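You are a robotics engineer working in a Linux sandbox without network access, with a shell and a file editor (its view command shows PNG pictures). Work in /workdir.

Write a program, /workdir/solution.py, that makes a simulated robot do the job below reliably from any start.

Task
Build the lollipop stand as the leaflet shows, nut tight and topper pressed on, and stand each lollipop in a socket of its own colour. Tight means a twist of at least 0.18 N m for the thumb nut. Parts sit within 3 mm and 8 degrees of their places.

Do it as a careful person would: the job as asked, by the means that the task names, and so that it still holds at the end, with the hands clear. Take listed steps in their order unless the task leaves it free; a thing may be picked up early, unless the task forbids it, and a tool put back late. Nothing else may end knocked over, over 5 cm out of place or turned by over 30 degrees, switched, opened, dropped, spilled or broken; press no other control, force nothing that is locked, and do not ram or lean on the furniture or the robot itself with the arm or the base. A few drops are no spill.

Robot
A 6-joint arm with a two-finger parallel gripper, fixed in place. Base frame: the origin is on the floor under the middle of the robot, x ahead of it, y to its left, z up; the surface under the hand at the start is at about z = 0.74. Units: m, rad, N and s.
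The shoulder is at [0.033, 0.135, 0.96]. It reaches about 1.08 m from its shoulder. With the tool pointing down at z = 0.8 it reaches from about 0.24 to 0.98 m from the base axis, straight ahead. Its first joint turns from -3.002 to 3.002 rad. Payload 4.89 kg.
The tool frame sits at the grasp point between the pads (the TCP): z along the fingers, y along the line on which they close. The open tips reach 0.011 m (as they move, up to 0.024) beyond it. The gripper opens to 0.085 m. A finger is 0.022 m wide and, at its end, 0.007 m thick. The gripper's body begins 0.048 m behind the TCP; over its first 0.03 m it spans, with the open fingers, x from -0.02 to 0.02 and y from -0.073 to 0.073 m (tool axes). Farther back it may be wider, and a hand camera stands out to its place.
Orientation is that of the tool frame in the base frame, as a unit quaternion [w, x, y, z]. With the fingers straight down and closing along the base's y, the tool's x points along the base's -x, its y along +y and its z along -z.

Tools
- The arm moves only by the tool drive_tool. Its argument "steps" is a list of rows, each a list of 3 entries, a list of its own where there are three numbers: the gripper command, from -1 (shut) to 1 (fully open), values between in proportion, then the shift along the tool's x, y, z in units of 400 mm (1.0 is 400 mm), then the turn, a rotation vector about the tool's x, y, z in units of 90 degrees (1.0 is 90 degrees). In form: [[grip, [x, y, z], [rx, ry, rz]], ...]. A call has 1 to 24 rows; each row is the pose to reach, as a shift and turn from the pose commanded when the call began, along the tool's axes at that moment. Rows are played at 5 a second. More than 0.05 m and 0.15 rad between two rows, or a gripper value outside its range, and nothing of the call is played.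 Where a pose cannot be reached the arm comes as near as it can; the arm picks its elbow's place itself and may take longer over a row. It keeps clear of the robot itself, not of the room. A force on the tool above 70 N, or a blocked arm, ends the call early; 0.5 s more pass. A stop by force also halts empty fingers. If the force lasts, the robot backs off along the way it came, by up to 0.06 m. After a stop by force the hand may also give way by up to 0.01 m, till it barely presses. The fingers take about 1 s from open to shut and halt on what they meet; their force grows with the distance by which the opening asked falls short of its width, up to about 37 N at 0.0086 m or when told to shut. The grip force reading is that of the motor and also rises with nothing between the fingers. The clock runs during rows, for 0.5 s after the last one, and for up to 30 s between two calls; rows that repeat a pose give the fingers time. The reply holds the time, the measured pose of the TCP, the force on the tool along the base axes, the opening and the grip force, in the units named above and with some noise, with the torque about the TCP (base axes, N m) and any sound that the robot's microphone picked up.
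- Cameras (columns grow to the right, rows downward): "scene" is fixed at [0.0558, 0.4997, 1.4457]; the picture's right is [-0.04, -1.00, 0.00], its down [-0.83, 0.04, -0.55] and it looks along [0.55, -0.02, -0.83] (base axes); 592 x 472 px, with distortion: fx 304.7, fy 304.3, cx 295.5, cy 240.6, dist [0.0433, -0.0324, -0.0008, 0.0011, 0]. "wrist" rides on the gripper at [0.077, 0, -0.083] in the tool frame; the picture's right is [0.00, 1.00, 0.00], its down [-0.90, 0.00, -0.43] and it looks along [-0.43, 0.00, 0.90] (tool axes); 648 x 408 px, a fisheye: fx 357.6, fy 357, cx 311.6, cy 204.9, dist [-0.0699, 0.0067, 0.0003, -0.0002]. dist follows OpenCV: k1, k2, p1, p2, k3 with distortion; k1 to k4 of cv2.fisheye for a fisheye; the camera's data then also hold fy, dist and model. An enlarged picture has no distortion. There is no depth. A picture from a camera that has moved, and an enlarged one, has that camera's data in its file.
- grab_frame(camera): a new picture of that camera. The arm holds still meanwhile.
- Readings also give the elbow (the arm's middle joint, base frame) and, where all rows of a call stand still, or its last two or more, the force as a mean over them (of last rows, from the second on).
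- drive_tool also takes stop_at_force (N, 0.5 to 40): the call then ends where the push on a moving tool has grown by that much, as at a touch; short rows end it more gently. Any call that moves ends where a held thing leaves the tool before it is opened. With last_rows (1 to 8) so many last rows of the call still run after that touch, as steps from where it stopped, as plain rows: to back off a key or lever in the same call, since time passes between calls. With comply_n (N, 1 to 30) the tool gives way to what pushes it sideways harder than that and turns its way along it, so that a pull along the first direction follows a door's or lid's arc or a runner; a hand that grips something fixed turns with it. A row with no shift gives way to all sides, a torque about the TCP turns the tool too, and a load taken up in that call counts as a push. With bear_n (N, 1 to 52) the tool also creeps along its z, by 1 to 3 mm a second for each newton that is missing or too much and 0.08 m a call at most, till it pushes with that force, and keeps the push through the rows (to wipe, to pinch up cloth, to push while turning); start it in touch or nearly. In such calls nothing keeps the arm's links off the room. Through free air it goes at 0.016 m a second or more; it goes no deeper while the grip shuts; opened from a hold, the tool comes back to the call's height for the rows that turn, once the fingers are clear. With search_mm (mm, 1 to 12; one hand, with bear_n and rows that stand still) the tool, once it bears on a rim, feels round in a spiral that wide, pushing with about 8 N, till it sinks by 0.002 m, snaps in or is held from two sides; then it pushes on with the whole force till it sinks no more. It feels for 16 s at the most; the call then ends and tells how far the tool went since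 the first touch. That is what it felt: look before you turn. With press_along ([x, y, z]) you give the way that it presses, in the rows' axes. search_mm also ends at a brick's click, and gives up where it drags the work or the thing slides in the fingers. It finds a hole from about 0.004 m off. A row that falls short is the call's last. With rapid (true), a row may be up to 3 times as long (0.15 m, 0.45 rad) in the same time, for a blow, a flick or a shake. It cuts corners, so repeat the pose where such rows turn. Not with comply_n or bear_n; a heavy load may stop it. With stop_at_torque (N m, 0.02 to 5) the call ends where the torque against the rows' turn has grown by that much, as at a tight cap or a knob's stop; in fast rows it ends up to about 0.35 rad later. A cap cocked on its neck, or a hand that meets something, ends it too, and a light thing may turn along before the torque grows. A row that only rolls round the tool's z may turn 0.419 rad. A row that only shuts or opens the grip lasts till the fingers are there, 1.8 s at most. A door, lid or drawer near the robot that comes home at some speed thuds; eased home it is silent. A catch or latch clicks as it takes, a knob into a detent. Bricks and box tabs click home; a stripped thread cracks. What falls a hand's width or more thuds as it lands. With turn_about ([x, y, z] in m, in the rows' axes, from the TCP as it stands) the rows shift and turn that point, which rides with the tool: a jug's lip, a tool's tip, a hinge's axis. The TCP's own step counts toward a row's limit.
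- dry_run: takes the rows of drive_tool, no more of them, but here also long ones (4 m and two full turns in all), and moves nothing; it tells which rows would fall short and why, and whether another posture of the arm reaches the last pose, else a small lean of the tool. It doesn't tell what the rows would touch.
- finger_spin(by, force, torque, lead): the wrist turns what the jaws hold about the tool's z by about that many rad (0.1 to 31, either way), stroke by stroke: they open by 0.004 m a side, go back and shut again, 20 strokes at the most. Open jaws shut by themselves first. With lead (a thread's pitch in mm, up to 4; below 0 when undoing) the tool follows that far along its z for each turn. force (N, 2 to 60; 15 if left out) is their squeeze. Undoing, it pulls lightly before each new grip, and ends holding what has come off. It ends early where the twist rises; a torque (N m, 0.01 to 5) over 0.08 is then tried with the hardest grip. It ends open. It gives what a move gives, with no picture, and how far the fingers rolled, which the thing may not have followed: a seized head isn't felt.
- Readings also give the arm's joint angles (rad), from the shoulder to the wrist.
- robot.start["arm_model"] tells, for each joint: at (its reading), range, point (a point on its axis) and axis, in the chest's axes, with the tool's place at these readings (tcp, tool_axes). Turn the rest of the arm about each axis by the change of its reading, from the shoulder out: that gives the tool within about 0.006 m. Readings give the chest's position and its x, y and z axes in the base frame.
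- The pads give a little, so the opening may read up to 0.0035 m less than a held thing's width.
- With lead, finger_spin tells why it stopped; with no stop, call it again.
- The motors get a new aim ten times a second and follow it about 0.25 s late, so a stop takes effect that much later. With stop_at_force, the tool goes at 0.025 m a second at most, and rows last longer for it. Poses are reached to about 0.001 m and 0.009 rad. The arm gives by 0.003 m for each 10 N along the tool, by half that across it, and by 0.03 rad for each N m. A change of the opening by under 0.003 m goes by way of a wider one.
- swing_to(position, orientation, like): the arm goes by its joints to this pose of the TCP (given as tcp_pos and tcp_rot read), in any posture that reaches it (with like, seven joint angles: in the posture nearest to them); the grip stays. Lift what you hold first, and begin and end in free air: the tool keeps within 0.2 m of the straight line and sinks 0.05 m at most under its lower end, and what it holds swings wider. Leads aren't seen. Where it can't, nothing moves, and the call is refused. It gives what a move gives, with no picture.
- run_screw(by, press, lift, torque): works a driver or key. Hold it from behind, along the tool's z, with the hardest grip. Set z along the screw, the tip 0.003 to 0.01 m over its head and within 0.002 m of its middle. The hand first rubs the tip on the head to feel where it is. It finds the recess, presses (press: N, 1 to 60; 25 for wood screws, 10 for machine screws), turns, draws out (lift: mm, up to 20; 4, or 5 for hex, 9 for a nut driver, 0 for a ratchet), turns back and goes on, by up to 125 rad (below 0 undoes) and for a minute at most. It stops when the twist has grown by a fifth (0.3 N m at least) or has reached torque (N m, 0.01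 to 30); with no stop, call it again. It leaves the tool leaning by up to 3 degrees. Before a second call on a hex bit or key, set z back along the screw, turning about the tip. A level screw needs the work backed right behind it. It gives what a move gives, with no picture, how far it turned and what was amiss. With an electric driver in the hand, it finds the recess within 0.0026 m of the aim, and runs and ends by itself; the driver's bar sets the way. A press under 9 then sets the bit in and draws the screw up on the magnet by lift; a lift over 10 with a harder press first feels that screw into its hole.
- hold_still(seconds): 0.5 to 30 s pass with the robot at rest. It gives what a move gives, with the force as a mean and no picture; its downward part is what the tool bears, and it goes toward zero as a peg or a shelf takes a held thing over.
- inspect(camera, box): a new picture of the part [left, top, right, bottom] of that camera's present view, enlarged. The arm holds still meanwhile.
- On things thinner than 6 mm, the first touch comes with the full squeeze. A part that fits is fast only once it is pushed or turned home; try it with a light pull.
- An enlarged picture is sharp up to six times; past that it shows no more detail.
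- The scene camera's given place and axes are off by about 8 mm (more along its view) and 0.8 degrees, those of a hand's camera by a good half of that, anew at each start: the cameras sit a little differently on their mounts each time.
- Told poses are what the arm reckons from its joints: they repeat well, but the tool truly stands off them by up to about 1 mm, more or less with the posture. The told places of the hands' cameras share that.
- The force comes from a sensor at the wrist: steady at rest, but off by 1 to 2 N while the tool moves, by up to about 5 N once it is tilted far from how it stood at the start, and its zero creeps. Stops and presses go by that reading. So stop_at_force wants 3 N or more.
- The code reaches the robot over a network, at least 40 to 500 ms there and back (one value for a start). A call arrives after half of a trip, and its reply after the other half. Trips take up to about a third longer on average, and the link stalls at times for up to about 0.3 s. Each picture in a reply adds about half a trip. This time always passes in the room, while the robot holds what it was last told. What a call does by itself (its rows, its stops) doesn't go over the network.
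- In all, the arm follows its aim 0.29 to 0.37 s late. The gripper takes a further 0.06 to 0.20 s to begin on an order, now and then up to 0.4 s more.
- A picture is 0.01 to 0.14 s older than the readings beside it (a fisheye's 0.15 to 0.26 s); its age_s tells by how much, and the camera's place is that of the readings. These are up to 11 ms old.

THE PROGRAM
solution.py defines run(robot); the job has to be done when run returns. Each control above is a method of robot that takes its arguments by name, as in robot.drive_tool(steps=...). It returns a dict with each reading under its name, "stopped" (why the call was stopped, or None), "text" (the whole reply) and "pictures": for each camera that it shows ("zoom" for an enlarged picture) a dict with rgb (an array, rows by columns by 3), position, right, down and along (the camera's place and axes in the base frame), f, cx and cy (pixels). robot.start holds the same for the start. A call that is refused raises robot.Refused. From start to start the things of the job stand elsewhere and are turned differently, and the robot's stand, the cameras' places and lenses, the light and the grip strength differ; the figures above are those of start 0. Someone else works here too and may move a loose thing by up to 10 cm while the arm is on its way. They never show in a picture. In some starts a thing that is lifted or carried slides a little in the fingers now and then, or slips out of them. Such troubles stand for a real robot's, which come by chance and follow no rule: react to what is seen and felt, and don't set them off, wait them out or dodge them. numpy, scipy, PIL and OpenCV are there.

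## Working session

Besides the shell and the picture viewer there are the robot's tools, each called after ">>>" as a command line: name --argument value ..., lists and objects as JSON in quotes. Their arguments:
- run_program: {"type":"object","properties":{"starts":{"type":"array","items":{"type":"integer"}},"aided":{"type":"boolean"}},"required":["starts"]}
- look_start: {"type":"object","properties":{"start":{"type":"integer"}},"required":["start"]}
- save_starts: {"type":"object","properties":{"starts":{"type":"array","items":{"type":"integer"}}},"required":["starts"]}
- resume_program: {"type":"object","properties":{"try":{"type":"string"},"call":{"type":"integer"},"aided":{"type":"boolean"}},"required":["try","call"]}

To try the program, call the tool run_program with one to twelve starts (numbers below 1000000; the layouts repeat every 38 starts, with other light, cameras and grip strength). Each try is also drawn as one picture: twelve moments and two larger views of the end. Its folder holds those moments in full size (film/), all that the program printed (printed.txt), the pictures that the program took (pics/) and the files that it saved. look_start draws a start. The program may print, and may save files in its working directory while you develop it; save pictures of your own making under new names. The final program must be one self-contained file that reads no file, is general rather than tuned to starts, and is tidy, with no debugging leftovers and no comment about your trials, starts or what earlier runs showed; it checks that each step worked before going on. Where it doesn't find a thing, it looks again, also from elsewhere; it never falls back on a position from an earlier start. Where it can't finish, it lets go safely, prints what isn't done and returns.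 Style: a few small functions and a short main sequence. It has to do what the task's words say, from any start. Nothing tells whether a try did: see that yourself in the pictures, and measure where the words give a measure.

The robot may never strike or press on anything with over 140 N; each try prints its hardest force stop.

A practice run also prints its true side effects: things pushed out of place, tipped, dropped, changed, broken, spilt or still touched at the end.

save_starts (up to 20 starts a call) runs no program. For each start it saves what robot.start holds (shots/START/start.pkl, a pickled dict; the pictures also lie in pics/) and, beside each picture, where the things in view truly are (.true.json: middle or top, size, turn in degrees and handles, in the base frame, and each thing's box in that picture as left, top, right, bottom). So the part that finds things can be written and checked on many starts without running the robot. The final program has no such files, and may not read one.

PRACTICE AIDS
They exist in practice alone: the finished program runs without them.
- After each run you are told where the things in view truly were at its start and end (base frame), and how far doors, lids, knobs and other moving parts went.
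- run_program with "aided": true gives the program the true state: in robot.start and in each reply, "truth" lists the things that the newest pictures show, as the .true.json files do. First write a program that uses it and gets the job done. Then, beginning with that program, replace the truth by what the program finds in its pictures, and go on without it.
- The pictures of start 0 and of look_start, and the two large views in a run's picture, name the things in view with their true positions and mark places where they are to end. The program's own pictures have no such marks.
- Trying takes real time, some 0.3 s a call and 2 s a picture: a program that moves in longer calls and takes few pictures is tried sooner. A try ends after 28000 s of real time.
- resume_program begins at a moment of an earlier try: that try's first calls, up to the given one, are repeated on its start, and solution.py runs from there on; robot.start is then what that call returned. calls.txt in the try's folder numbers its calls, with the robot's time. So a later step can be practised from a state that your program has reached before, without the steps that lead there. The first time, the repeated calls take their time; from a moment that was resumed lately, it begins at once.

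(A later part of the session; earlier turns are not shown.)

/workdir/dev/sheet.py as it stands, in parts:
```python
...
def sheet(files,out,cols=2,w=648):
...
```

```bash
cd /workdir; cat solution.py; cat runs/007_start0/printed.txt
```

```text
import numpy as np, cv2, pickle, time
from scipy.spatial.transform import Rotation
UP = np.array([0.0, 0.0, 1.0])
TABLE = 0.74
def unit(v):
    v = np.asarray(v, float)
    return v / np.linalg.norm(v, axis=-1, keepdims=True)
def turn(rotvec):
    return Rotation.from_rotvec(rotvec).as_matrix()
def rotvec_of(matrix):
    return Rotation.from_matrix(matrix).as_rotvec()
def heading(angle):
    return np.stack([np.cos(angle), np.sin(angle), 0 * angle], -1)
BASE = np.array([0.06, 0.0, 0.96])
UPPER_ARM, FOREARM, WRIST_SIDE, WRIST_LINK, HAND = 0.425, 0.392, 0.134, 0.100, 0.2418
def solve_arm(p, R):
    z = R[..., 2]
    wrist = p - HAND * z - BASE
    span = np.maximum(np.hypot(wrist[..., 0], wrist[..., 1]), WRIST_SIDE)
    pan = np.arctan2(wrist[..., 1], wrist[..., 0]) - np.arcsin(WRIST_SIDE / span)
    out, side = heading(pan), heading(pan + np.pi / 2)
    link = unit(np.cross(z, side))
    end = wrist - WRIST_LINK * link
    r, h = (end * out).sum(-1), end[..., 2]
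    reach = np.hypot(r, h)
    elbow = np.arccos(np.clip((reach ** 2 - UPPER_ARM ** 2 - FOREARM ** 2) / (2 * UPPER_ARM * FOREARM), -1, 1))
    lift = np.arctan2(r, h) - np.arctan2(FOREARM * np.sin(elbow), UPPER_ARM + FOREARM * np.cos(elbow))
    pitch = lift + elbow + np.arctan2(link[..., 2], (link * out).sum(-1))
    yaw = np.arccos((z * side).sum(-1))
    roll = np.arctan2((R[..., 1] * link).sum(-1), -(R[..., 0] * link).sum(-1))
    return np.stack([pan, lift, elbow, pitch, yaw, roll], -1), reach
def orient(p, z, roll):
    wrist = p - HAND * z - BASE
    pan = np.arctan2(wrist[..., 1], wrist[..., 0]) - np.arcsin(WRIST_SIDE / np.hypot(wrist[..., 0], wrist[..., 1]))
    link = unit(np.cross(z, heading(pan + np.pi / 2)))
    x = -np.cos(roll)[..., None] * link - np.sin(roll)[..., None] * np.cross(z, link)
    return np.stack([x, np.cross(z, x), z], -1)
def rot_of(q): return Rotation.from_quat([q[1],q[2],q[3],q[0]]).as_matrix()
def down(az,tilt=0.0):
    x=heading(np.float64(az)); z=-UP
    return np.column_stack([x,np.cross(z,x),z])@turn([0,tilt,0])
CAM=np.array([0.077,0,-0.083]); LOOK=np.array([-0.4320,0,0.9019])
class Arm:
    def __init__(s,robot):
        s.robot=robot; s.take(robot.start); s.cp,s.cR=s.p,s.R; s.shots=[]; s.grip=min(1,s.last['width']/0.085*2-1); s.T={}
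    def call(s,name,**kw):
        t=time.time(); r=getattr(s.robot,name)(**kw); s.T.setdefault(name,[]).append(time.time()-t); return r
    def take(s,r):
        s.last=r; s.p=np.array(r['tcp_pos']); s.R=rot_of(r['tcp_rot']); return r
    def play(s,poses,**kw):
        for i in range(0,len(poses),24):
            ch=poses[i:i+24]
            rows=[[float(s.grip),(s.cR.T@(p-s.cp)/0.4).tolist(),(rotvec_of(s.cR.T@R)/(np.pi/2)).tolist()] for p,R in ch]
            r=s.take(s.call('drive_tool',steps=rows,**kw))
            s.cp,s.cR=ch[-1]
            if r['stopped']:
                print('STOP',r['text'].replace('\n',' | ')); s.cp,s.cR=s.p,s.R; break
        return r
    def path(s,p0,R0,p1,R1,step=0.045):
        r0,r1=solve_arm(p0,R0)[0][5],solve_arm(p1,R1)[0][5]
        for n in range(1,200):
            t=np.linspace(0,1,n+1); P=p0+t[:,None]*(p1-p0); Z=unit(R0[:,2]+t[:,None]*(R1[:,2]-R0[:,2]))
            Rs=orient(P,Z,r0+t*(r1-r0))
            if np.linalg.norm(p1-p0)/n<=step and np.linalg.norm(rotvec_of(Rs[:-1].transpose(0,2,1)@Rs[1:]),axis=1).max()<0.14: return list(zip(P[1:],Rs[1:]))
    def go(s,p,R=None,step=0.045,**kw):
        return s.play(s.path(s.cp,s.cR,np.array(p,float),s.cR if R is None else R,step),**kw)
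    def over(s,p,R,h=1.08):
        p=np.array(p,float); a=np.r_[s.cp[:2],max(s.cp[2],h)]; b=np.r_[p[:2],max(p[2],h)]
        return s.play(s.path(s.cp,s.cR,a,s.cR)+s.path(a,s.cR,b,R)+s.path(b,R,p,R))
    def shot(s,box=None,tag='',cam='wrist'):
        r=s.call('grab_frame',camera=cam) if box is None else s.call('inspect',camera=cam,box=[int(b) for b in box])
        pic=list(r['pictures'].values())[0]
        s.shots.append(dict(pic=pic,p=s.p.copy(),R=s.R.copy(),tag=tag,truth=r.get('truth')))
        return pic
    def aim(s,P,az,dist,tilt=0.0):
        R=down(az,tilt); return np.array(P)-R@LOOK*dist-R@CAM,R
    def scene_zoom(s,P,size,tag=''):
        pic=s.robot.start['pictures']['scene']; d=np.array(P)-pic['position']; z=d@pic['along']
        u=pic['f']*(d@pic['right'])/z+pic['cx']; v=pic['fy']*(d@pic['down'])/z+pic['cy']; h=size/z*pic['f']
        try: return s.shot([max(0,u-h),max(0,v-h),min(591,u+h),min(471,v+h)],tag,'scene')
        except s.robot.Refused as e: print('refused',e)
    def save(s):
        pickle.dump(s.shots,open('shots.pkl','wb')); print({k:(len(v),round(sum(v),1)) for k,v in s.T.items()},'clock',s.last['clock'])
def things(r):
    t=r['truth']; return t['things'] if isinstance(t,dict) else t
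def box_at(a,P,half):
    pic=a.robot.start['pictures']['wrist']
    R0=rot_of(a.robot.start['tcp_rot']); A=R0.T@np.column_stack([pic['right'],pic['down'],pic['along']])
    d=A.T@(a.R.T@(np.array(P)-a.p)-CAM); r=np.hypot(d[0],d[1]); th=np.arctan2(r,d[2]); k=pic['dist']
    td=th*(1+k[0]*th**2+k[1]*th**4); u=pic['cx']+pic['f']*td*d[0]/r; v=pic['cy']+pic['f']*td*d[1]/r
    h=half/np.linalg.norm(d)*pic['f']; hv=max(4,min(h,v,407-v))
    return [max(0,u-h),v-hv,min(647,u+h),v+hv]
def look(a,P,half,tag):
    return a.shot(box_at(a,P,half),tag)
def brief(r): return ' '.join(l for l in r['text'].split('\n') if not l.startswith(('chest','elbow','joint','tcp_rot')))
def run(robot):
    a=Arm(robot)
    def gap(w):
        a.grip=w/0.085*2-1; r=a.play([(a.cp,a.cR)]); print('gap',w,r['width'],r['gripper_force'])
    z=unit([0.83,0,-0.55]); p=np.array([0.40,0.49,1.04])
    for roll,w in ((1.57+0.7,0.035),(0.7,0.035),(0.7,0.06)):
        y=np.array([0,1.,0]); R=np.column_stack([np.cross(y,z),y,z])@turn([0,0,roll-0.7])
        a.grip=w/0.085*2-1; a.go(p,R); gap(w); a.scene_zoom(p-0.07*z,0.115,'hand')
    F=np.array([.5518,.4801,.74]); yawF=np.radians(-45.1)
    def hold(P,h,az,alpha,d):
        R=down(az,-alpha); return np.array([P[0],P[1],TABLE+h])-d*R[:,2],R
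    def pick(P,h,az,alpha,d,w,tag):
        p,R=hold(P,h,az,alpha,d); a.grip=w/0.085*2-1
        q=p+[0,0,0.05]; far=np.hypot(p[0]-.06,p[1])>0.85
        mid=q-(0.15*unit([p[0]-.06,p[1],0]) if far else 0)+[0,0,.1]
        a.over(mid,R,1.05); a.go(q,R); look(a,np.r_[P,TABLE+h],0.04,tag+' hover')
        a.go(p,R,stop_at_force=6); gap(0); a.go(q,R); a.go(mid,R)
    def put(h0,hg,hend,az,alpha,d,tag,half=0.04):
        p,R=hold(F,0.194+0.008+hg,az,alpha,d); a.over(p,R,1.05); look(a,F+[0,0,.2],half,tag+' above')
        for h,step in hend:
            r=a.go(hold(F,h+hg,az,alpha,d)[0],R,step=step,stop_at_force=6); print(tag,h,brief(r))
            if r['stopped']: break
    def leave(w,tag):
        gap(w); r=a.go(a.cp+[0,0,0.03]); a.go(np.r_[a.cp[:2],1.0]); print(brief(r)); a.scene_zoom(F+[0,0,.1],0.12,tag)
    A=np.radians(40)
    pick((.547,.859),0.013,np.radians(240),A,0.011,0.04,'short')
    put(0,0.013,[(0.165,.005),(0.145,.002),(0.02,.006),(0.007,.001)],np.radians(220),A,0.011,'short'); leave(0.04,'short done')
    pick((.3688,.6295),0.021,np.radians(-41.4+270),A,0.012,0.044,'large')
    put(0,0.021,[(0.165,.005),(0.145,.002),(0.04,.006),(0.029,.001)],yawF+np.radians(270),A,0.012,'large',0.09); leave(0.044,'large done')
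    pick((.410,.4579),0.05,np.radians(220),A,0.011,0.04,'long')
    put(0,0.05,[(0.165,.005),(0.145,.002),(0.07,.006),(0.059,.001)],np.radians(220),A,0.011,'long',0.05); leave(0.04,'long done')
    pick((.5845,.7273),0.021,np.radians(-150.3),0,0.012,0.044,'small')
    put(0,0.021,[(0.165,.005),(0.145,.002),(0.119,.002)],yawF+np.pi,0,0.012,'small',0.06); leave(0.044,'small done')
    pick((.2416,.8641),0.004,np.radians(250),0,0.0205,0.04,'collar')
    put(0,0.004,[(0.185,.001),(0.148,.002)],np.radians(220),0,0.0205,'collar',0.025); leave(0.04,'collar done')
    pick((.2309,.5283),0.007,np.radians(250),0,0.0165,0.042,'nut')
    put(0,0.007,[(0.185,.001),(0.160,.002)],np.radians(220),0,0.0165,'nut',0.025)
    a.scene_zoom(F+[0,0,.19],0.04,'nut on')
    for k in range(2):
        r=a.take(robot.finger_spin(by=12,force=15,torque=0.25,lead=1.0)); print('spin',brief(r)); a.scene_zoom(F+[0,0,.19],0.04,'nut spun')
    a.save()
gap 0.035 0.0352 0.0
gap 0.035 0.0352 0.1
gap 0.06 0.0604 0.1
STOP clock: 21.8 | tcp_pos: [0.5435, 0.8527, 0.7641] | tcp_rot: [0.297, -0.47, 0.814, 0.171] | contact_force: [0.1, -0.2, 1.3] | wrist_torque: [0.08, 0.02, 0.07] | width: 0.0405 | gripper_force: 0.0 | joint angles: [0.894, 1.253, 0.0, 0.874, 2.822, 1.473, -0.117] | elbow: [0.3078, 0.3189, 1.0929] | joints allow a turn about the tool's z of: [3.142, -2.793] | chest position: [-0.0001, -0.0001, 0.9599] | chest axes: [[1.0, 0.0, 0.0], [0.0, 1.0, 0.0], [0.0, 0.0, 1.0]] | stopped in row 2: the force on the tool changed by as much as was asked; the commanded pose now lies on the row's line, as far along as the tool got
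gap 0 0.0268 36.5
short 0.165 clock: 32.4 tcp_pos: [0.5464, 0.4759, 0.9264] contact_force: [1.2, -0.8, 0.8] wrist_torque: [0.04, 0.23, 0.16] width: 0.0268 gripper_force: 36.8
short 0.145 clock: 35.4 tcp_pos: [0.5462, 0.4758, 0.9067] contact_force: [0.7, -0.4, 0.8] wrist_torque: [0.02, 0.17, 0.11] width: 0.0268 gripper_force: 36.9
short 0.02 clock: 41.3 tcp_pos: [0.5463, 0.4761, 0.7831] contact_force: [0.9, -0.7, 4.7] wrist_torque: [0.03, 0.14, 0.14] width: 0.0268 gripper_force: 37.0
STOP clock: 42.9 | tcp_pos: [0.5462, 0.476, 0.7831] | tcp_rot: [0.324, -0.322, 0.882, 0.118] | contact_force: [1.1, -1.0, 1.5] | wrist_torque: [0.08, 0.17, 0.16] | width: 0.0268 | gripper_force: 36.7 | joint angles: [0.539, 0.754, 0.0, 2.025, 3.473, 1.466, -0.124] | elbow: [0.306, 0.155, 1.27] | joints allow a turn about the tool's z of: [3.142, -2.793] | chest position: [-0.0001, -0.0001, 0.9599] | chest axes: [[1.0, 0.0, 0.0], [0.0, 1.0, 0.0], [0.0, 0.0, 1.0]] | stopped in row 5: the force on the tool changed by as much as was asked; the commanded pose now lies on the row's line, as far along as the tool got
short 0.007 clock: 42.9 tcp_pos: [0.5462, 0.476, 0.7831] contact_force: [1.1, -1.0, 1.5] wrist_torque: [0.08, 0.17, 0.16] width: 0.0268 gripper_force: 36.7 stopped in row 5: the force on the tool changed by as much as was asked; the commanded pose now lies on the row's line, as far along as the tool got
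gap 0.04 0.0395 0.0
clock: 45.3 tcp_pos: [0.5458, 0.475, 0.8128] contact_force: [0.6, -0.7, -0.1] wrist_torque: [0.1, 0.1, 0.09] width: 0.0395 gripper_force: 0.0
gap 0 0.0319 36.8
large 0.165 clock: 64.7 tcp_pos: [0.5473, 0.4747, 0.9348] contact_force: [0.5, -0.5, -0.2] wrist_torque: [-0.01, 0.16, 0.1] width: 0.0319 gripper_force: 37.7
large 0.145 clock: 67.7 tcp_pos: [0.5464, 0.4748, 0.9156] contact_force: [0.5, -0.8, -0.7] wrist_torque: [0.02, 0.16, 0.13] width: 0.0319 gripper_force: 36.7
large 0.04 clock: 72.7 tcp_pos: [0.5461, 0.4747, 0.8104] contact_force: [0.5, -0.5, 0.0] wrist_torque: [0.04, 0.15, 0.13] width: 0.0319 gripper_force: 36.9
STOP clock: 74.2 | tcp_pos: [0.5459, 0.4745, 0.8104] | tcp_rot: [0.314, -0.358, 0.87, 0.13] | contact_force: [0.5, -0.3, 1.4] | wrist_torque: [0.07, 0.12, 0.14] | width: 0.0319 | gripper_force: 37.1 | joint angles: [0.511, 0.677, 0.0, 2.037, 3.388, 1.4, -0.208] | elbow: [0.2891, 0.1371, 1.2912] | joints allow a turn about the tool's z of: [3.142, -2.793] | chest position: [-0.0001, -0.0001, 0.9599] | chest axes: [[1.0, 0.0, 0.0], [0.0, 1.0, 0.0], [0.0, 0.0, 1.0]] | stopped in row 4: the force on the tool changed by as much as was asked; the commanded pose now lies on the row's line, as far along as the tool got
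large 0.029 clock: 74.2 tcp_pos: [0.5459, 0.4745, 0.8104] contact_force: [0.5, -0.3, 1.4] wrist_torque: [0.07, 0.12, 0.14] width: 0.0319 gripper_force: 37.1 stopped in row 4: the force on the tool changed by as much as was asked; the commanded pose now lies on the row's line, as far along as the tool got
gap 0.044 0.0441 0.0
clock: 76.6 tcp_pos: [0.546, 0.4745, 0.8406] contact_force: [0.4, -0.3, 0.1] wrist_torque: [0.04, 0.08, 0.08] width: 0.0441 gripper_force: 0.1
gap 0 0.0268 37.2
long 0.165 clock: 94.8 tcp_pos: [0.5468, 0.4754, 0.964] contact_force: [0.7, -0.7, 1.1] wrist_torque: [0.01, 0.18, 0.12] width: 0.0268 gripper_force: 36.9
long 0.145 clock: 97.8 tcp_pos: [0.5465, 0.4753, 0.9443] contact_force: [-1.7, -0.3, 1.4] wrist_torque: [0.06, 0.33, 0.16] width: 0.0268 gripper_force: 36.9
long 0.07 clock: 101.5 tcp_pos: [0.5461, 0.4752, 0.8692] contact_force: [-2.0, 1.5, 2.0] wrist_torque: [-0.02, 0.19, 0.13] width: 0.0268 gripper_force: 36.5
STOP clock: 103.3 | tcp_pos: [0.5461, 0.4752, 0.8687] | tcp_rot: [0.321, -0.323, 0.883, 0.117] | contact_force: [0.7, 0.0, 1.2] | wrist_torque: [0.0, 0.16, 0.12] | width: 0.0268 | gripper_force: 37.0 | joint angles: [0.538, 0.548, 0.0, 2.032, 3.269, 1.464, -0.127] | elbow: [0.247, 0.1189, 1.3232] | joints allow a turn about the tool's z of: [3.142, -2.793] | chest position: [-0.0001, -0.0001, 0.9599] | chest axes: [[1.0, 0.0, 0.0], [0.0, 1.0, 0.0], [0.0, 0.0, 1.0]] | stopped in row 5: the force on the tool changed by as much as was asked; the commanded pose now lies on the row's line, as far along as the tool got
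long 0.059 clock: 103.3 tcp_pos: [0.5461, 0.4752, 0.8687] contact_force: [0.7, 0.0, 1.2] wrist_torque: [0.0, 0.16, 0.12] width: 0.0268 gripper_force: 37.0 stopped in row 5: the force on the tool changed by as much as was asked; the commanded pose now lies on the row's line, as far along as the tool got
gap 0.04 0.0409 0.0
clock: 105.5 tcp_pos: [0.5463, 0.4752, 0.8989] contact_force: [1.0, -0.4, 0.1] wrist_torque: [0.05, 0.13, 0.11] width: 0.0409 gripper_force: 0.2
gap 0 0.0319 36.3
small 0.165 clock: 125.8 tcp_pos: [0.5526, 0.4799, 0.9383] contact_force: [-0.4, -0.5, 0.0] wrist_torque: [0.1, -0.04, -0.01] width: 0.0319 gripper_force: 36.7
small 0.145 clock: 128.8 tcp_pos: [0.5516, 0.4799, 0.9184] contact_force: [-1.9, 1.8, 1.1] wrist_torque: [0.1, 0.02, -0.02] width: 0.0319 gripper_force: 36.8
STOP clock: 131.4 | tcp_pos: [0.5522, 0.4807, 0.9029] | tcp_rot: [-0.001, 0.384, 0.924, 0.0] | contact_force: [-1.0, 0.5, 0.9] | wrist_torque: [0.02, -0.01, -0.02] | width: 0.0319 | gripper_force: 37.1 | joint angles: [0.578, 0.557, 0.0, 1.48, 2.035, 1.569, 1.365] | elbow: [0.244, 0.1281, 1.3211] | joints allow a turn about the tool's z of: [1.571, -4.363] | chest position: [-0.0001, -0.0001, 0.9599] | chest axes: [[1.0, 0.0, 0.0], [0.0, 1.0, 0.0], [0.0, 0.0, 1.0]] | stopped in row 10: the force on the tool changed by as much as was asked; the commanded pose now lies on the row's line, as far along as the tool got
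small 0.119 clock: 131.4 tcp_pos: [0.5522, 0.4807, 0.9029] contact_force: [-1.0, 0.5, 0.9] wrist_torque: [0.02, -0.01, -0.02] width: 0.0319 gripper_force: 37.1 stopped in row 10: the force on the tool changed by as much as was asked; the commanded pose now lies on the row's line, as far along as the tool got
gap 0.044 0.0448 0.0
clock: 133.6 tcp_pos: [0.5519, 0.4795, 0.9328] contact_force: [-0.5, -0.5, -0.1] wrist_torque: [0.08, -0.06, -0.03] width: 0.0448 gripper_force: 0.1
gap 0 0.0279 36.8
collar 0.185 clock: 157.9 tcp_pos: [0.5517, 0.4797, 0.9497] contact_force: [-0.9, -1.1, 0.6] wrist_torque: [0.17, -0.11, -0.01] width: 0.0279 gripper_force: 36.8
STOP clock: 161.9 | tcp_pos: [0.5515, 0.4796, 0.9242] | tcp_rot: [0.0, -0.34, 0.94, 0.001] | contact_force: [-0.4, -0.4, 1.2] | wrist_torque: [0.08, -0.05, 0.01] | width: 0.0279 | gripper_force: 37.0 | joint angles: [0.576, 0.532, 0.0, 1.459, 1.991, 1.569, -0.119] | elbow: [0.237, 0.1231, 1.326] | joints allow a turn about the tool's z of: [3.142, -2.793] | chest position: [-0.0001, -0.0001, 0.9599] | chest axes: [[1.0, 0.0, 0.0], [0.0, 1.0, 0.0], [0.0, 0.0, 1.0]] | stopped in row 16: the force on the tool changed by as much as was asked; the commanded pose now lies on the row's line, as far along as the tool got
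collar 0.148 clock: 161.9 tcp_pos: [0.5515, 0.4796, 0.9242] contact_force: [-0.4, -0.4, 1.2] wrist_torque: [0.08, -0.05, 0.01] width: 0.0279 gripper_force: 37.0 stopped in row 16: the force on the tool changed by as much as was asked; the commanded pose now lies on the row's line, as far along as the tool got
gap 0.04 0.0409 0.1
clock: 164.1 tcp_pos: [0.5514, 0.4796, 0.9539] contact_force: [-0.5, -0.5, 0.7] wrist_torque: [0.08, -0.06, -0.03] width: 0.0409 gripper_force: 0.1
gap 0 0.0296 36.4
STOP clock: 185.0 | tcp_pos: [0.5512, 0.4799, 0.9566] | tcp_rot: [-0.001, -0.345, 0.939, -0.003] | contact_force: [-1.9, -1.3, -0.4] | wrist_torque: [0.12, -0.11, 0.01] | width: 0.0296 | gripper_force: 36.6 | joint angles: [0.579, 0.504, 0.0, 1.412, 1.915, 1.576, -0.124] | elbow: [0.228, 0.118, 1.3319] | joints allow a turn about the tool's z of: [3.142, -2.793] | chest position: [-0.0001, -0.0001, 0.9599] | chest axes: [[1.0, 0.0, 0.0], [0.0, 1.0, 0.0], [0.0, 0.0, 1.0]] | stopped in row 14: the force on the tool changed by as much as was asked; the commanded pose now lies on the row's line, as far along as the tool got
nut 0.185 clock: 185.0 tcp_pos: [0.5512, 0.4799, 0.9566] contact_force: [-1.9, -1.3, -0.4] wrist_torque: [0.12, -0.11, 0.01] width: 0.0296 gripper_force: 36.6 stopped in row 14: the force on the tool changed by as much as was asked; the commanded pose now lies on the row's line, as far along as the tool got
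spin clock: 206.5 tcp_pos: [0.5517, 0.4814, 0.9551] contact_force: [-0.6, 0.4, 0.6] mean force: [-0.66, 0.35, 0.73] wrist_torque: [-0.01, -0.04, -0.02] width: 0.0051 gripper_force: 35.7 fingers rolled: 2.793 strokes: 2 stopped: the grip shut on nothing
spin clock: 282.3 tcp_pos: [0.5515, 0.4809, 0.9547] contact_force: [-0.6, -0.1, 0.3] mean force: [-0.55, -0.1, 0.34] wrist_torque: [0.03, -0.09, 0.0] width: 0.0127 gripper_force: 0.1 fingers rolled: 10.245 strokes: 9 stopped: it turns too hard, or the strokes slip, at about 0.10 N m
{'drive_tool': (81, 162.0), 'inspect': (23, 34.7)} clock 282.3
```

```bash
cd /workdir; cat dev/sheet.py dev/devlib.py dev/t_cal.py dev/t_cal2.py dev/t_dims.py; python3 -c "
import pickle
s=pickle.load(open('runs/007_start0/shots.pkl','rb'))
print([(i,x['tag'],x['pic']['rgb'].shape) for i,x in enumerate(s)])"
```

```text
import sys,cv2,numpy as np
def sheet(files,out,cols=2,w=648):
    ims=[]
    for f in files:
        im=cv2.imread(f) if isinstance(f,str) else f
        im=cv2.resize(im,(w,int(im.shape[0]*w/im.shape[1])),interpolation=cv2.INTER_AREA)
        if isinstance(f,str): cv2.putText(im,f.split('/')[-1][:-4],(5,16),0,0.5,(0,0,255),1)
        ims.append(im)
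    h=max(i.shape[0] for i in ims)
    ims=[np.pad(i,((0,h-i.shape[0]),(0,0),(0,0))) for i in ims]
    while len(ims)%cols: ims.append(ims[0]*0)
    cv2.imwrite(out,np.vstack([np.hstack(ims[i:i+cols]) for i in range(0,len(ims),cols)]))
if __name__=='__main__':
    sheet(sys.argv[4:],sys.argv[1],int(sys.argv[2]),int(sys.argv[3]))
import sys,pickle,glob,os
sys.path.insert(0,'/workdir/dev')
from sheet import sheet
def load_src(upto='99'):
    src=''.join(open(f).read() for f in sorted(glob.glob('/workdir/dev/src/*.py')) if os.path.basename(f)[:2]<=upto)
    open('/workdir/tmp/allsrc.py','w').write(src); return compile(src,'/workdir/tmp/allsrc.py','exec')
def cam_of(pic):
    import numpy as np
    from scipy.spatial.transform import Rotation
    T=np.eye(4); T[:3,:3]=Rotation.from_matrix(np.column_stack([pic['right'],pic['down'],pic['along']])).as_matrix(); T[:3,3]=pic['position']; return T
def truth_of(s):
    t=s['truth']; return t['things'] if isinstance(t,dict) else t
from devlib import *
exec(load_src('20'))
np.set_printoptions(precision=2,suppress=True,linewidth=200)
Piece=namedtuple('Piece','colour points')
def lathe(colour,*rings,at=(0,0),n=48):
    a=heading(np.arange(n)*2*np.pi/n); return Piece(colour,np.concatenate([r*a+[*at,h] for r,h in rings]))
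def box(colour,lo,hi):
    return Piece(colour,np.array([[x,y,z] for x in(lo[0],hi[0]) for y in (lo[1],hi[1]) for z in (lo[2],hi[2])],float))
def balance_of(pic):
    rgb=cv2.blur(pic['rgb'].astype(np.float32),(3,3)); c=rgb/(rgb.sum(2,keepdims=True)+1)
    t=np.median(rgb[(c[...,2]-c[...,0]>0.06)&(rgb.sum(2)>100)],0); return TABLE_RGB/t
def foot_shape(r=0.07,z0=0.002,z1=0.0085,fil=0.0015):
    return [lathe('pink',(r,z0),(r,z1),(r-fil*.3,z1+fil*.7),(r-fil,z1+fil),n=96),box(None,(-.008,-.005,.01),(.008,.005,.16)),lathe(None,(.0035,.16),(.0035,.195))]
def calibrate(views,told,pose,shape,zs=0.002,fix0=None):
    st=np.zeros(9); sc=np.r_[[.005]*3,[.01]*3,.01,.01,zs]
    for reach in (0.008,0.003,0.001,0.0005):
        for v,t in zip(views,told): v.camera=t@twist(st[:6]*sc[:6])
        P=shifted(pose,st[6:]*sc[6:])
        M=[match_edges(v,fit(shape,P,[v],[.01,.01,.005,1e-6,1e-6,1e-6],0.01)[0] if reach>.005 else P,shape,min(reach,.003)) for v in views]
        def res(x):
            for v,t in zip(views,told): v.camera=t@twist(x[:6]*sc[:6])
            return np.concatenate([misses(e,shifted(pose,x[6:]*sc[6:]))[e.clear] for e in M]+[x])
        r=least_squares(res,st,loss='soft_l1',f_scale=.7); st=r.x
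    e=res(st)
    return twist(st[:6]*sc[:6]),shifted(pose,st[6:]*sc[6:]),st*sc,np.sqrt(np.mean(np.minimum(e**2,4))),[float(np.round(np.median(abs(misses(m,shifted(pose,st[6:]*sc[6:])))),2)) for m in M]
if __name__=='__main__':
  out={}
  for n in (0,1,2,3,9,15,19,29,31,33):
    S=pickle.load(open(f'/workdir/runs/006_start{n}/shots.pkl','rb'))
    bal=balance_of(S[2]['pic']); F=[s for s in S if s['tag']=='foot']
    f=[x for x in truth_of(F[0]) if x['name']=='stand foot'][0]
    pose=frame([*f['centre'][:2],TABLE],turn([0,0,np.radians(f['yaw'])]))
    told=[cam_of(s['pic']) for s in F]; views=[View(s['pic'],t,bal) for s,t in zip(F,told)]
    fix,P,x,rms,med=calibrate(views,told,pose,foot_shape())
    # the closed tips in the tool frame
    s=[s for s in S if s['tag']=='tips'][0]; g=s['pic']['rgb'].astype('f').mean(2)
    print(n,x[:3]*1e3,np.degrees(x[3:6]),'foot',x[6:]*1e3,'rms %.2f'%rms,med)
    out[n]=(fix,P,bal)
  pickle.dump(out,open('/workdir/tmp/cal006.pkl','wb'))
from t_cmd import *
cal=pickle.load(open('../tmp/cal006.pkl','rb'))
def tip_px(S,bal):
    s=[s for s in S if s['tag']=='tips'][0]; v=View(s['pic'],np.eye(4),bal)
    g=(~v.masks['table']).astype('u1'); g=cv2.morphologyEx(g,cv2.MORPH_OPEN,np.ones((7,7)))
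    k,l,st,_=cv2.connectedComponentsWithStats(g); m=l==l[640,324]
    top=np.where(m.any(1))[0][0]; cols=np.where(m[top+25])[0]; return v,np.array([cols.mean(),top])
for n,(fix,P,bal) in cal.items():
    S=pickle.load(open(f'/workdir/runs/006_start{n}/shots.pkl','rb')); F=[s for s in S if s['tag']=='foot']
    tv,px=tip_px(S,bal)
    told=[cam_of(s['pic']) for s in F]; views=[View(s['pic'],t@fix,bal) for s,t in zip(F,told)]
    M=[match_edges(v,P,foot_shape(),0.001) for v in views]
    # per-view free fit
    free=np.array([place_of(fit(foot_shape(),P,[v],[.01,.01,.01,1e-6,1e-6,1e-6],0.002)[0])-place_of(P) for v in views])*1e3
    line=[n,'z-dev',free[:,2].mean().round(2),free[:,2].std().round(2)]
    for mode,w in (('cam',0),('read',0),('cam',30)):
        T=told if mode=='cam' else [frame(s['p'],s['R'])@M0 for s in F]
        sc=np.r_[[.005]*3,[.01]*3,.01,.01,.002]
        def res(x):
            f=twist(x[:6]*sc[:6]); tv.camera=M0@f
            for v,t in zip(views,T): v.camera=t@f
            return np.concatenate([misses(e,shifted(P,x[6:]*sc[6:]))[e.clear] for e in M]+[x,w*(tv.project(np.array([.01105,0,.0195]))-px)/3])
        r=least_squares(res,np.zeros(9)); e=res(r.x); x=r.x*sc
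        line+=[mode,w,np.sqrt(np.mean(e[:-11]**2)).round(2)]
        if mode=='cam': line+=[np.degrees(x[3:6]),((P[2,3]+x[8]-.74)*1e3).round(1)]
    print(*line)
from t_cal import *
np.set_printoptions(precision=2,suppress=True,linewidth=200)
fix,P0,bal=pickle.load(open('../tmp/cal006.pkl','rb'))[0]
S=[s for s in pickle.load(open('../runs/004_start0/shots.pkl','rb')) if 'dist' not in s['pic']]
S6=pickle.load(open('../runs/006_start0/shots.pkl','rb'))
def V(s): return View(s['pic'],cam_of(s['pic'])@fix,bal)
VS=[V(s) for s in S]; V6=[V(s) for s in S6[:-1]]
def draw(v,shape,pose,crop=True,size=420):
    im=np.clip(v.rgb,0,255).astype('u1')[:,:,::-1]; pts=[p for _,_,p,_ in outline(v,pose,shape)]
    if not pts: return np.zeros((size,size,3),'u1')
    pts=np.concatenate(pts); c=(pts.min(0)+pts.max(0))/2; h=max(np.ptp(pts,axis=0))*.6+6; k=size/2/h
    im=cv2.warpAffine(im,np.array([[k,0,size/2-k*c[0]],[0,k,size/2-k*c[1]]]),(size,size),flags=cv2.INTER_CUBIC)
    for p in pts: cv2.circle(im,tuple(np.round((p-c)*k+size/2).astype(int)),1,(0,255,0),-1)
    return im
def pfit(make,params,views,reach=(.004,.002,.001,.0005),hold=()):
    names=[k for k in params if k not in hold]; x=np.array([params[k] for k in names],float); x0=x.copy()
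    mk=lambda x: make(**{**params,**dict(zip(names,x))})
    for rc in reach:
        shape,pose=mk(x); E=[]
        for v in views:
            for i,pc in enumerate(shape):
                if pc.colour is None: continue
                sh=[p if j==i else Piece(None if p.colour!=pc.colour else p.colour,p.points) for j,p in enumerate(shape)]
                own=silhouette(v,pose,pc)[1]; w=sides(own)[0]
                for col,pts,px,nm in outline(v,pose,sh):
                    if abs((px@w.T-(w*own).sum(1)).max(1)).max()>0.5: continue
                    off,ok=find_edges(v,col,px,nm,int(np.clip(rc*v.scale(place_of(pose)),2,40)))
                    if ok.any(): E.append((v,i,(px+off[:,None]*nm)[ok]))
        def res(x):
            shape,pose=mk(x); out=[]
            for v,i,q in E:
                poly=silhouette(v,pose,shape[i])[1]; w=sides(poly)[0]; out.append((q@w.T-(w*poly).sum(1)).max(1))
            return np.concatenate(out+[(x-x0)*.05])
        def jac(x):
            r=res(x); return np.stack([(res(x+.02*e)-r)/.02 for e in np.eye(len(x))],1)
        x=least_squares(res,x,jac,loss='cauchy',f_scale=1+rc*1000,max_nfev=12).x
    print({k:round(float(v),2) for k,v in zip(names,x)},'med',np.median(abs(res(x))).round(2))
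    return mk(x)
def mm(colour,*rings,at=(0,0),n=48): return lathe(colour,*[(r/1e3,h/1e3) for r,h in rings],at=np.array(at)/1e3,n=n)
def mbox(colour,lo,hi): return box(colour,np.array(lo)/1e3,np.array(hi)/1e3)
def at(x,y,z,yaw): return frame(np.array([x,y,z])/1e3,turn([0,0,np.radians(yaw)]))
def ball(colour,r,h): return mm(colour,*[(r*np.sin(t),h-r*np.cos(t)) for t in np.linspace(.05,np.pi-.05,25)])
if __name__=='__main__':
    print([(i,s['tag']) for i,s in enumerate(S)])
    ims=[]
    def tier(cols):
        def make(x,y,z,yaw,R,th,rs,ro,hs,hb,a0,sx,sy,rh):
            sh=[mm('white',(R,0),(R,th)),mm('white',(rh,th),(rh,hb)),mbox('hole',(-sx,-sy,hb),(sx,sy,hb))]
            sh[1]=Piece(None,sh[1].points)
            for k,c in enumerate(cols): 
                a=np.radians(a0+k*360/len(cols)); sh.append(mm(c,(ro,th),(ro,hs),at=(rs*np.cos(a),rs*np.sin(a))))
            return sh,at(x,y,z,yaw)
        return make
    # socket bearings first
    for v,c,yaw,cols in ((VS[7],(.368,.63),-41,('red','green','yellow')),(VS[9],(.584,.728),-150,('orange','purple'))):
        for col in cols:
            k,l,st,ce=cv2.connectedComponentsWithStats(v.masks[col].astype('u1'))
            for i in range(1,k):
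                p=v.lift(ce[i],.757)[:2]-c
                if st[i,4]>500 and np.hypot(*p)<.09: print(col,np.hypot(*p).round(4),((np.degrees(bearing(p))-yaw)%360).round(1))
[(0, 'hand', (476, 592, 3)), (1, 'hand', (476, 592, 3)), (2, 'hand', (476, 592, 3)), (3, 'short hover', (648, 648, 3)), (4, 'short above', (648, 648, 3)), (5, 'short done', (476, 592, 3)), (6, 'large hover', (648, 648, 3)), (7, 'large above', (648, 648, 3)), (8, 'large done', (476, 592, 3)), (9, 'long hover', (648, 648, 3)), (10, 'long above', (648, 648, 3)), (11, 'long done', (476, 592, 3)), (12, 'small hover', (648, 648, 3)), (13, 'small above', (648, 648, 3)), (14, 'small done', (476, 592, 3)), (15, 'collar hover', (648, 648, 3)), (16, 'collar above', (648, 648, 3)), (17, 'collar done', (476, 592, 3)), (18, 'nut hover', (648, 648, 3)), (19, 'nut above', (648, 648, 3)), (20, 'nut on', (476, 592, 3)), (21, 'nut spun', (476, 592, 3)), (22, 'nut spun', (476, 592, 3))]
```

```bash
cd /workdir/dev; python3 -c "
import pickle
from sheet import sheet
s=pickle.load(open('../runs/007_start0/shots.pkl','rb'))
sheet([s[i]['pic']['rgb'][:,:,::-1].copy() for i in (0,1,2,5,8,11,14,17,20,21,22)],'../tmp/a.png',4,450)
sheet([s[i]['pic']['rgb'][:,:,::-1].copy() for i in (3,4,6,7,9,10,12,13,15,16,18,19)],'../tmp/b.png',4,420)
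"
```

```text
(no output)
```

View /workdir/tmp/a.png

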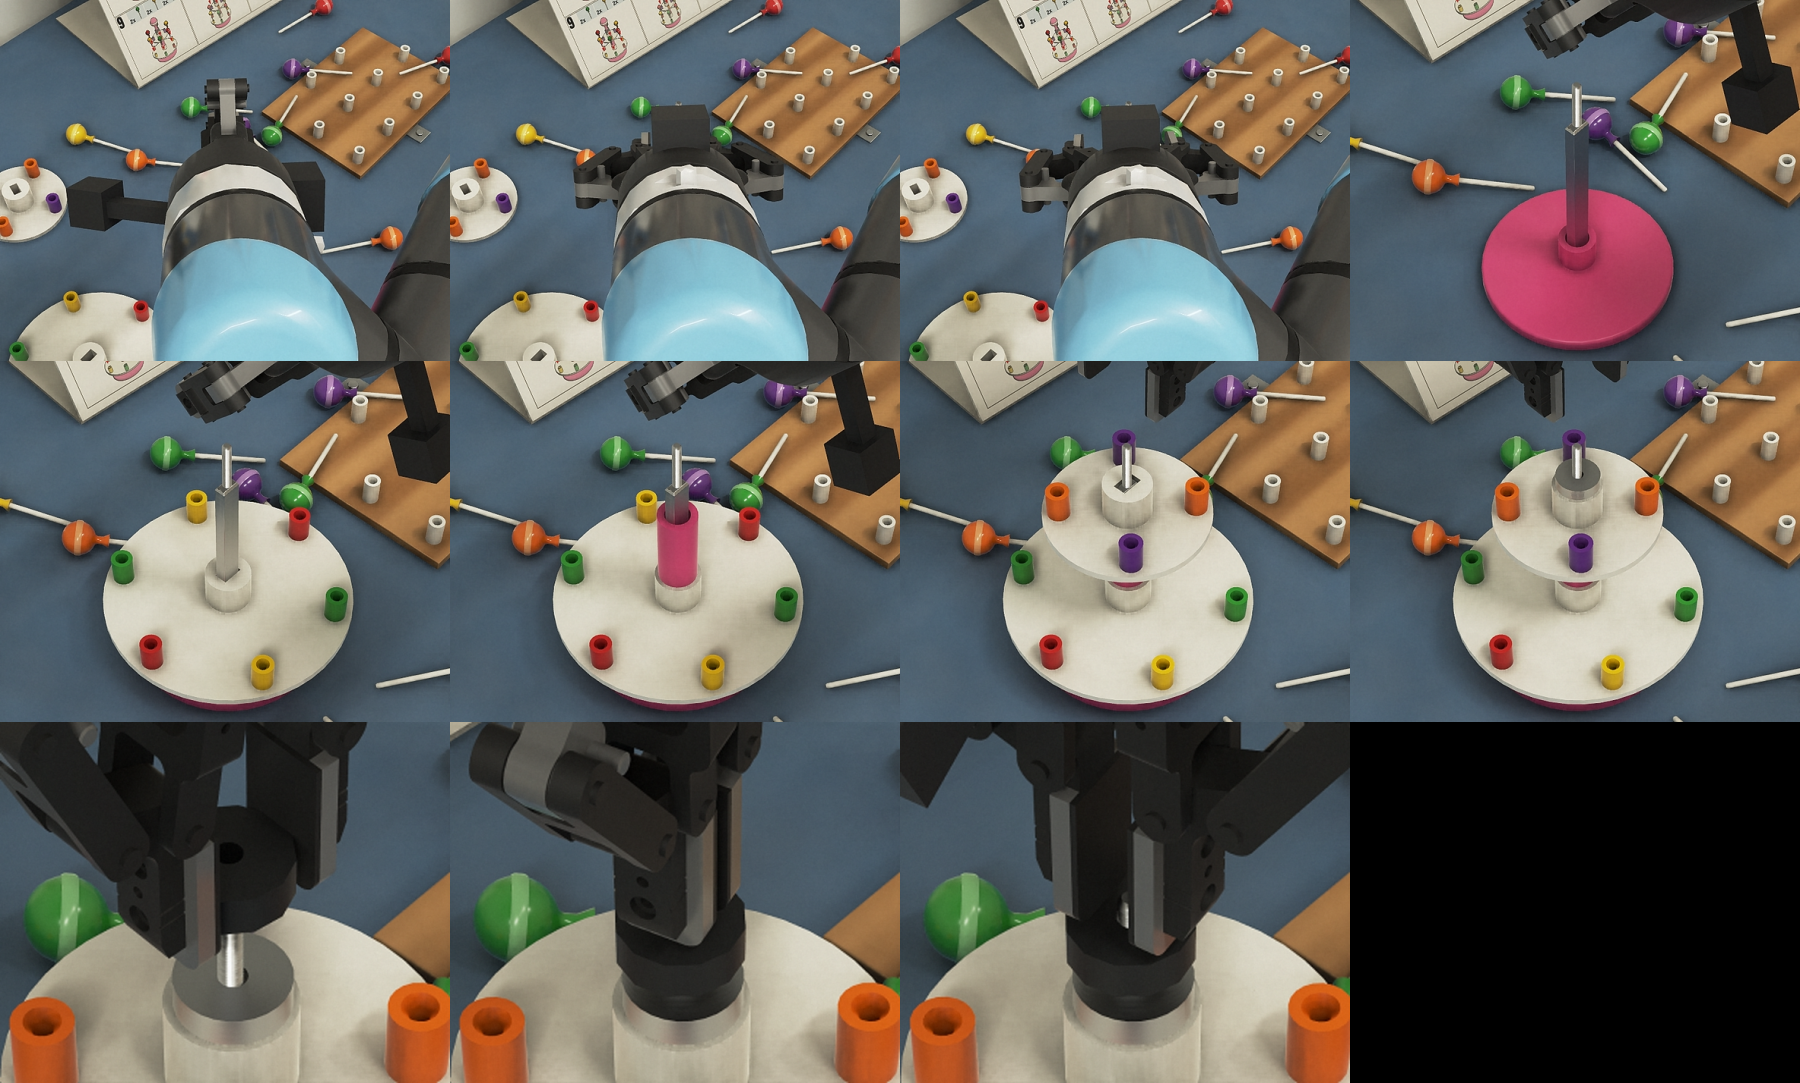

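View /workdir/tmp/b.png

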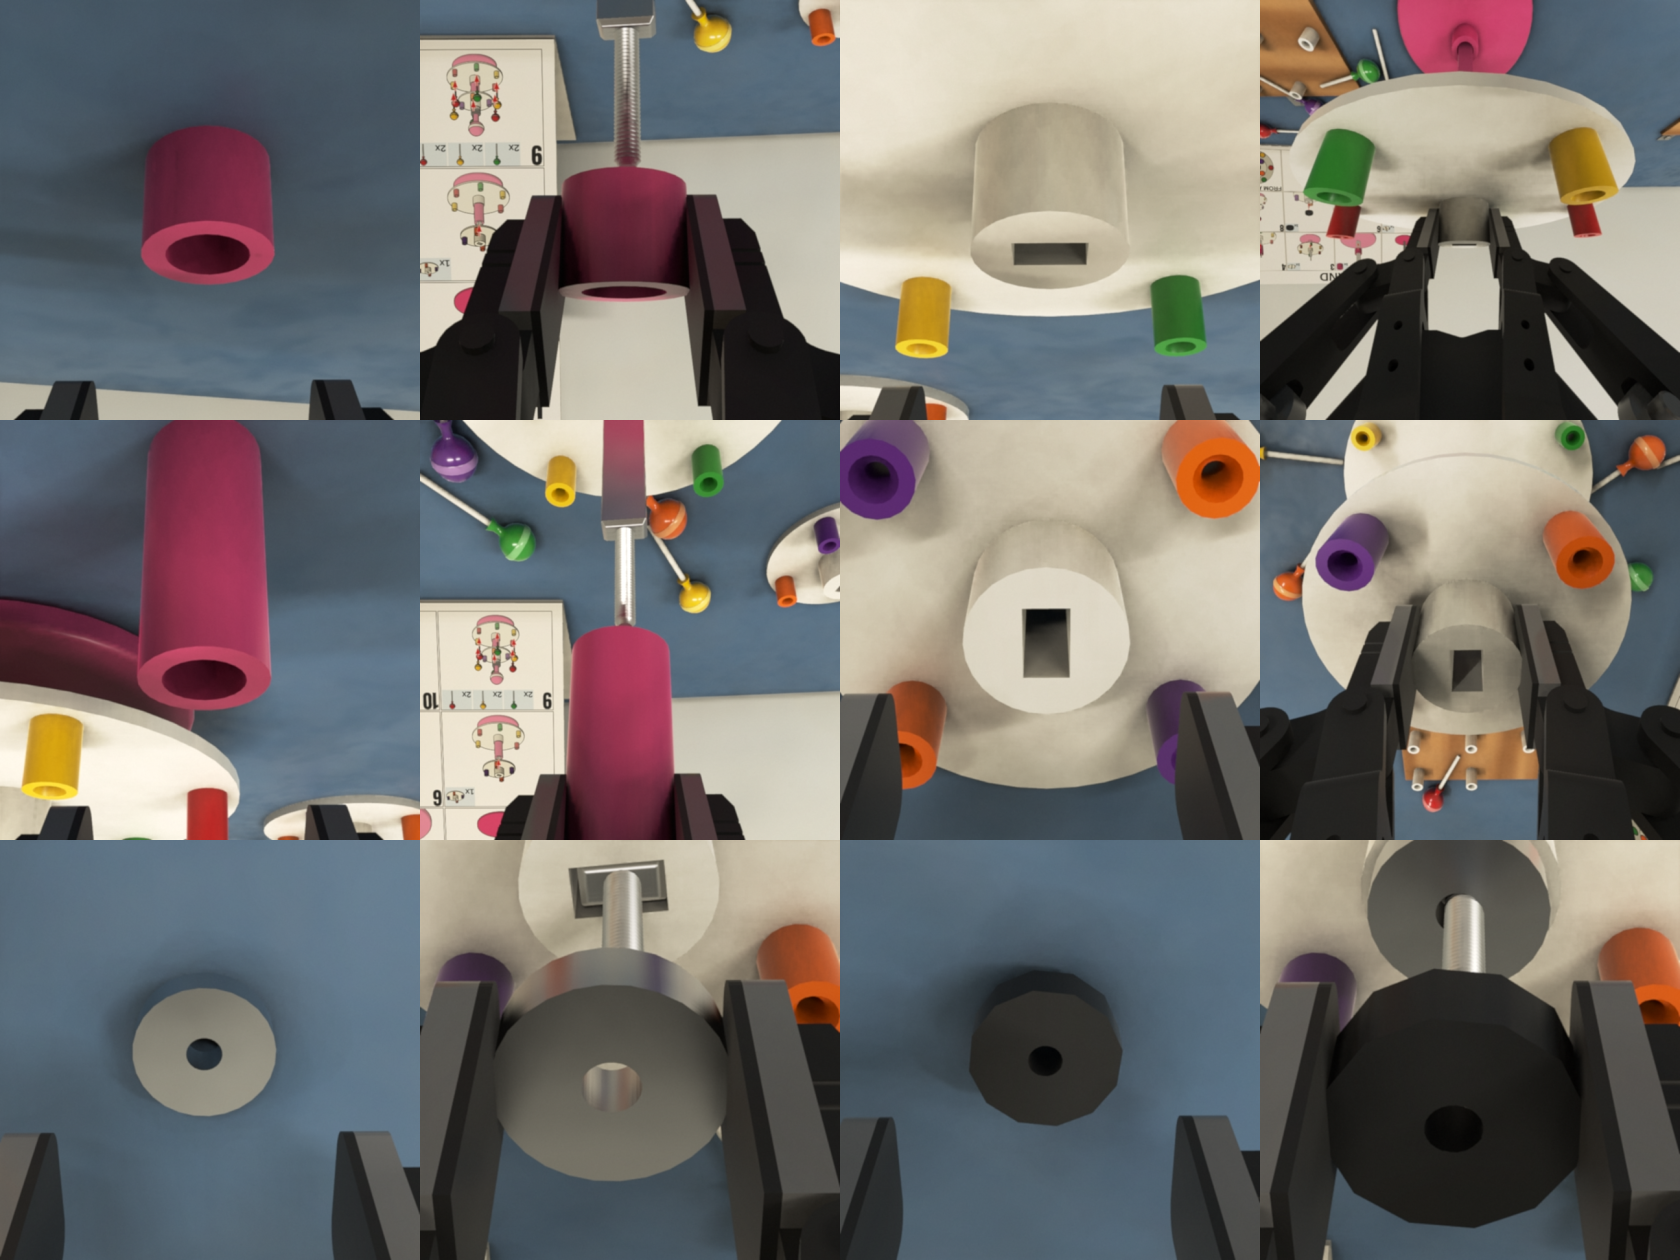

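```bash
cd /workdir/dev; python3 -c "
import pickle,numpy as np
from sheet import sheet
s=pickle.load(open('../runs/007_start0/shots.pkl','rb'))
g=lambda im:(255*(im/255.)**0.55).astype('u1')
sheet([g(s[i]['pic']['rgb'][:,:,::-1].copy()) for i in (20,21,22)],'../tmp/a.png',3,640)
for i in (19,20,21,22):
    t=s[i]['truth']; t=t['things'] if isinstance(t,dict) else t
    print(i,s[i]['p'],t and [x for x in t if x['name'] in('thumb nut','collar','ball topper','stand foot')])
"; tail -5 ../runs/007_start0/calls.txt | cut -c1-300; ls ../runs/007_start0; cat ../shots/0/pics/*scene*.true.json | head -c 2500
```

```text
19 [0.5522 0.4802 0.965 ] None
20 [0.5512 0.4799 0.9566] None
21 [0.5517 0.4814 0.9551] None
22 [0.5515 0.4809 0.9547] None
102 185.2 s inspect
103 206.5 s finger_spin
104 206.7 s inspect
105 282.3 s finger_spin
106 282.4 s inspect
calls.txt
film
film.png
pics
printed.txt
shots.pkl
solution.py
{"time_s": 0.0, "things": [{"name": "stand foot", "centre": [0.552, 0.481, 0.837], "size": [0.14, 0.14, 0.194], "yaw": -45.0, "tilt": 0, "foot_top_z": [0.74, 0.934], "box": [270, 184, 320, 254]}, {"name": "large tier", "centre": [0.368, 0.63, 0.755], "size": [0.176, 0.176, 0.03], "yaw": -41.0, "tilt": 0, "foot_top_z": [0.74, 0.77], "box": [201, 264, 273, 332]}, {"name": "small tier", "centre": [0.584, 0.728, 0.755], "size": [0.11, 0.11, 0.03], "yaw": -150.0, "tilt": 0, "foot_top_z": [0.74, 0.77], "box": [188, 208, 227, 244]}, {"name": "short sleeve", "centre": [0.547, 0.86, 0.751], "size": [0.027, 0.027, 0.022], "yaw": -29.0, "tilt": 0, "foot_top_z": [0.74, 0.762], "box": [150, 232, 164, 245]}, {"name": "long sleeve", "centre": [0.41, 0.459, 0.77], "size": [0.027, 0.027, 0.06], "yaw": -109.0, "tilt": 0, "foot_top_z": [0.74, 0.8], "box": [300, 262, 312, 283]}, {"name": "collar",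 "centre": [0.242, 0.865, 0.744], "size": [0.028, 0.028, 0.008], "yaw": -55.0, "tilt": 0, "foot_top_z": [0.74, 0.748], "box": [120, 347, 135, 361]}, {"name": "lollipop", "centre": [0.788, 0.197, 0.752], "size": [0.027, 0.027, 0.094], "yaw": 20.0, "tilt": 88, "foot_top_z": [0.734, 0.77], "box": [366, 161, 392, 173]}, {"name": "lollipop", "centre": [0.67, 0.635, 0.748], "size": [0.027, 0.027, 0.094], "yaw": 159.0, "tilt": 82, "foot_top_z": [0.726, 0.771], "box": [226, 194, 254, 206]}, {"name": "lollipop", "centre": [0.72, 0.489, 0.748], "size": [0.027, 0.027, 0.094], "yaw": -179.0, "tilt": 82, "foot_top_z": [0.726, 0.771], "box": [275, 182, 305, 192]}, {"name": "lollipop", "centre": [0.895, 0.355, 0.748], "size": [0.027, 0.027, 0.094], "yaw": 33.0, "tilt": 82, "foot_top_z": [0.726, 0.771], "box": [316, 141, 338, 157]}, {"name": "lollipop", "centre": [0.436, 0.389, 0.748], "size": [0.027, 0.027, 0.094], "yaw": -56.0, "tilt": 82, "foot_top_z": [0.726, 0.771], "box": [320, 256, 346, 280]}, {"name": "lollipop", "centre": [0.696, 0.405, 0.752], "size": [0.027, 0.027, 0.094], "yaw": -119.0, "tilt": 88, "foot_top_z": [0.737, 0.767], "box": [308, 182, 323, 203]}, {"name": "lollipop", "centre": [0.658, 0.439, 0.748], "size": [0.027, 0.027, 0.094], "yaw": 131.0, "tilt": 82, "foot_top_z": [0.726, 0.771], "box": [296, 191, 318, 213]}, {"name": "lollipop", "centre": [0.633, 0.557, 0.748], "size": [0.027, 0.027, 0.094], "yaw": 173.0, "tilt": 82, "foot_top_z": [0.726, 0.771], "box": [251, 205, 284, 214]}, {"name": "lollipop", "centre": [0.78, 0.351, 0.752], "size": [0.027, 0.027, 0.094], "yaw": 174.0
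```

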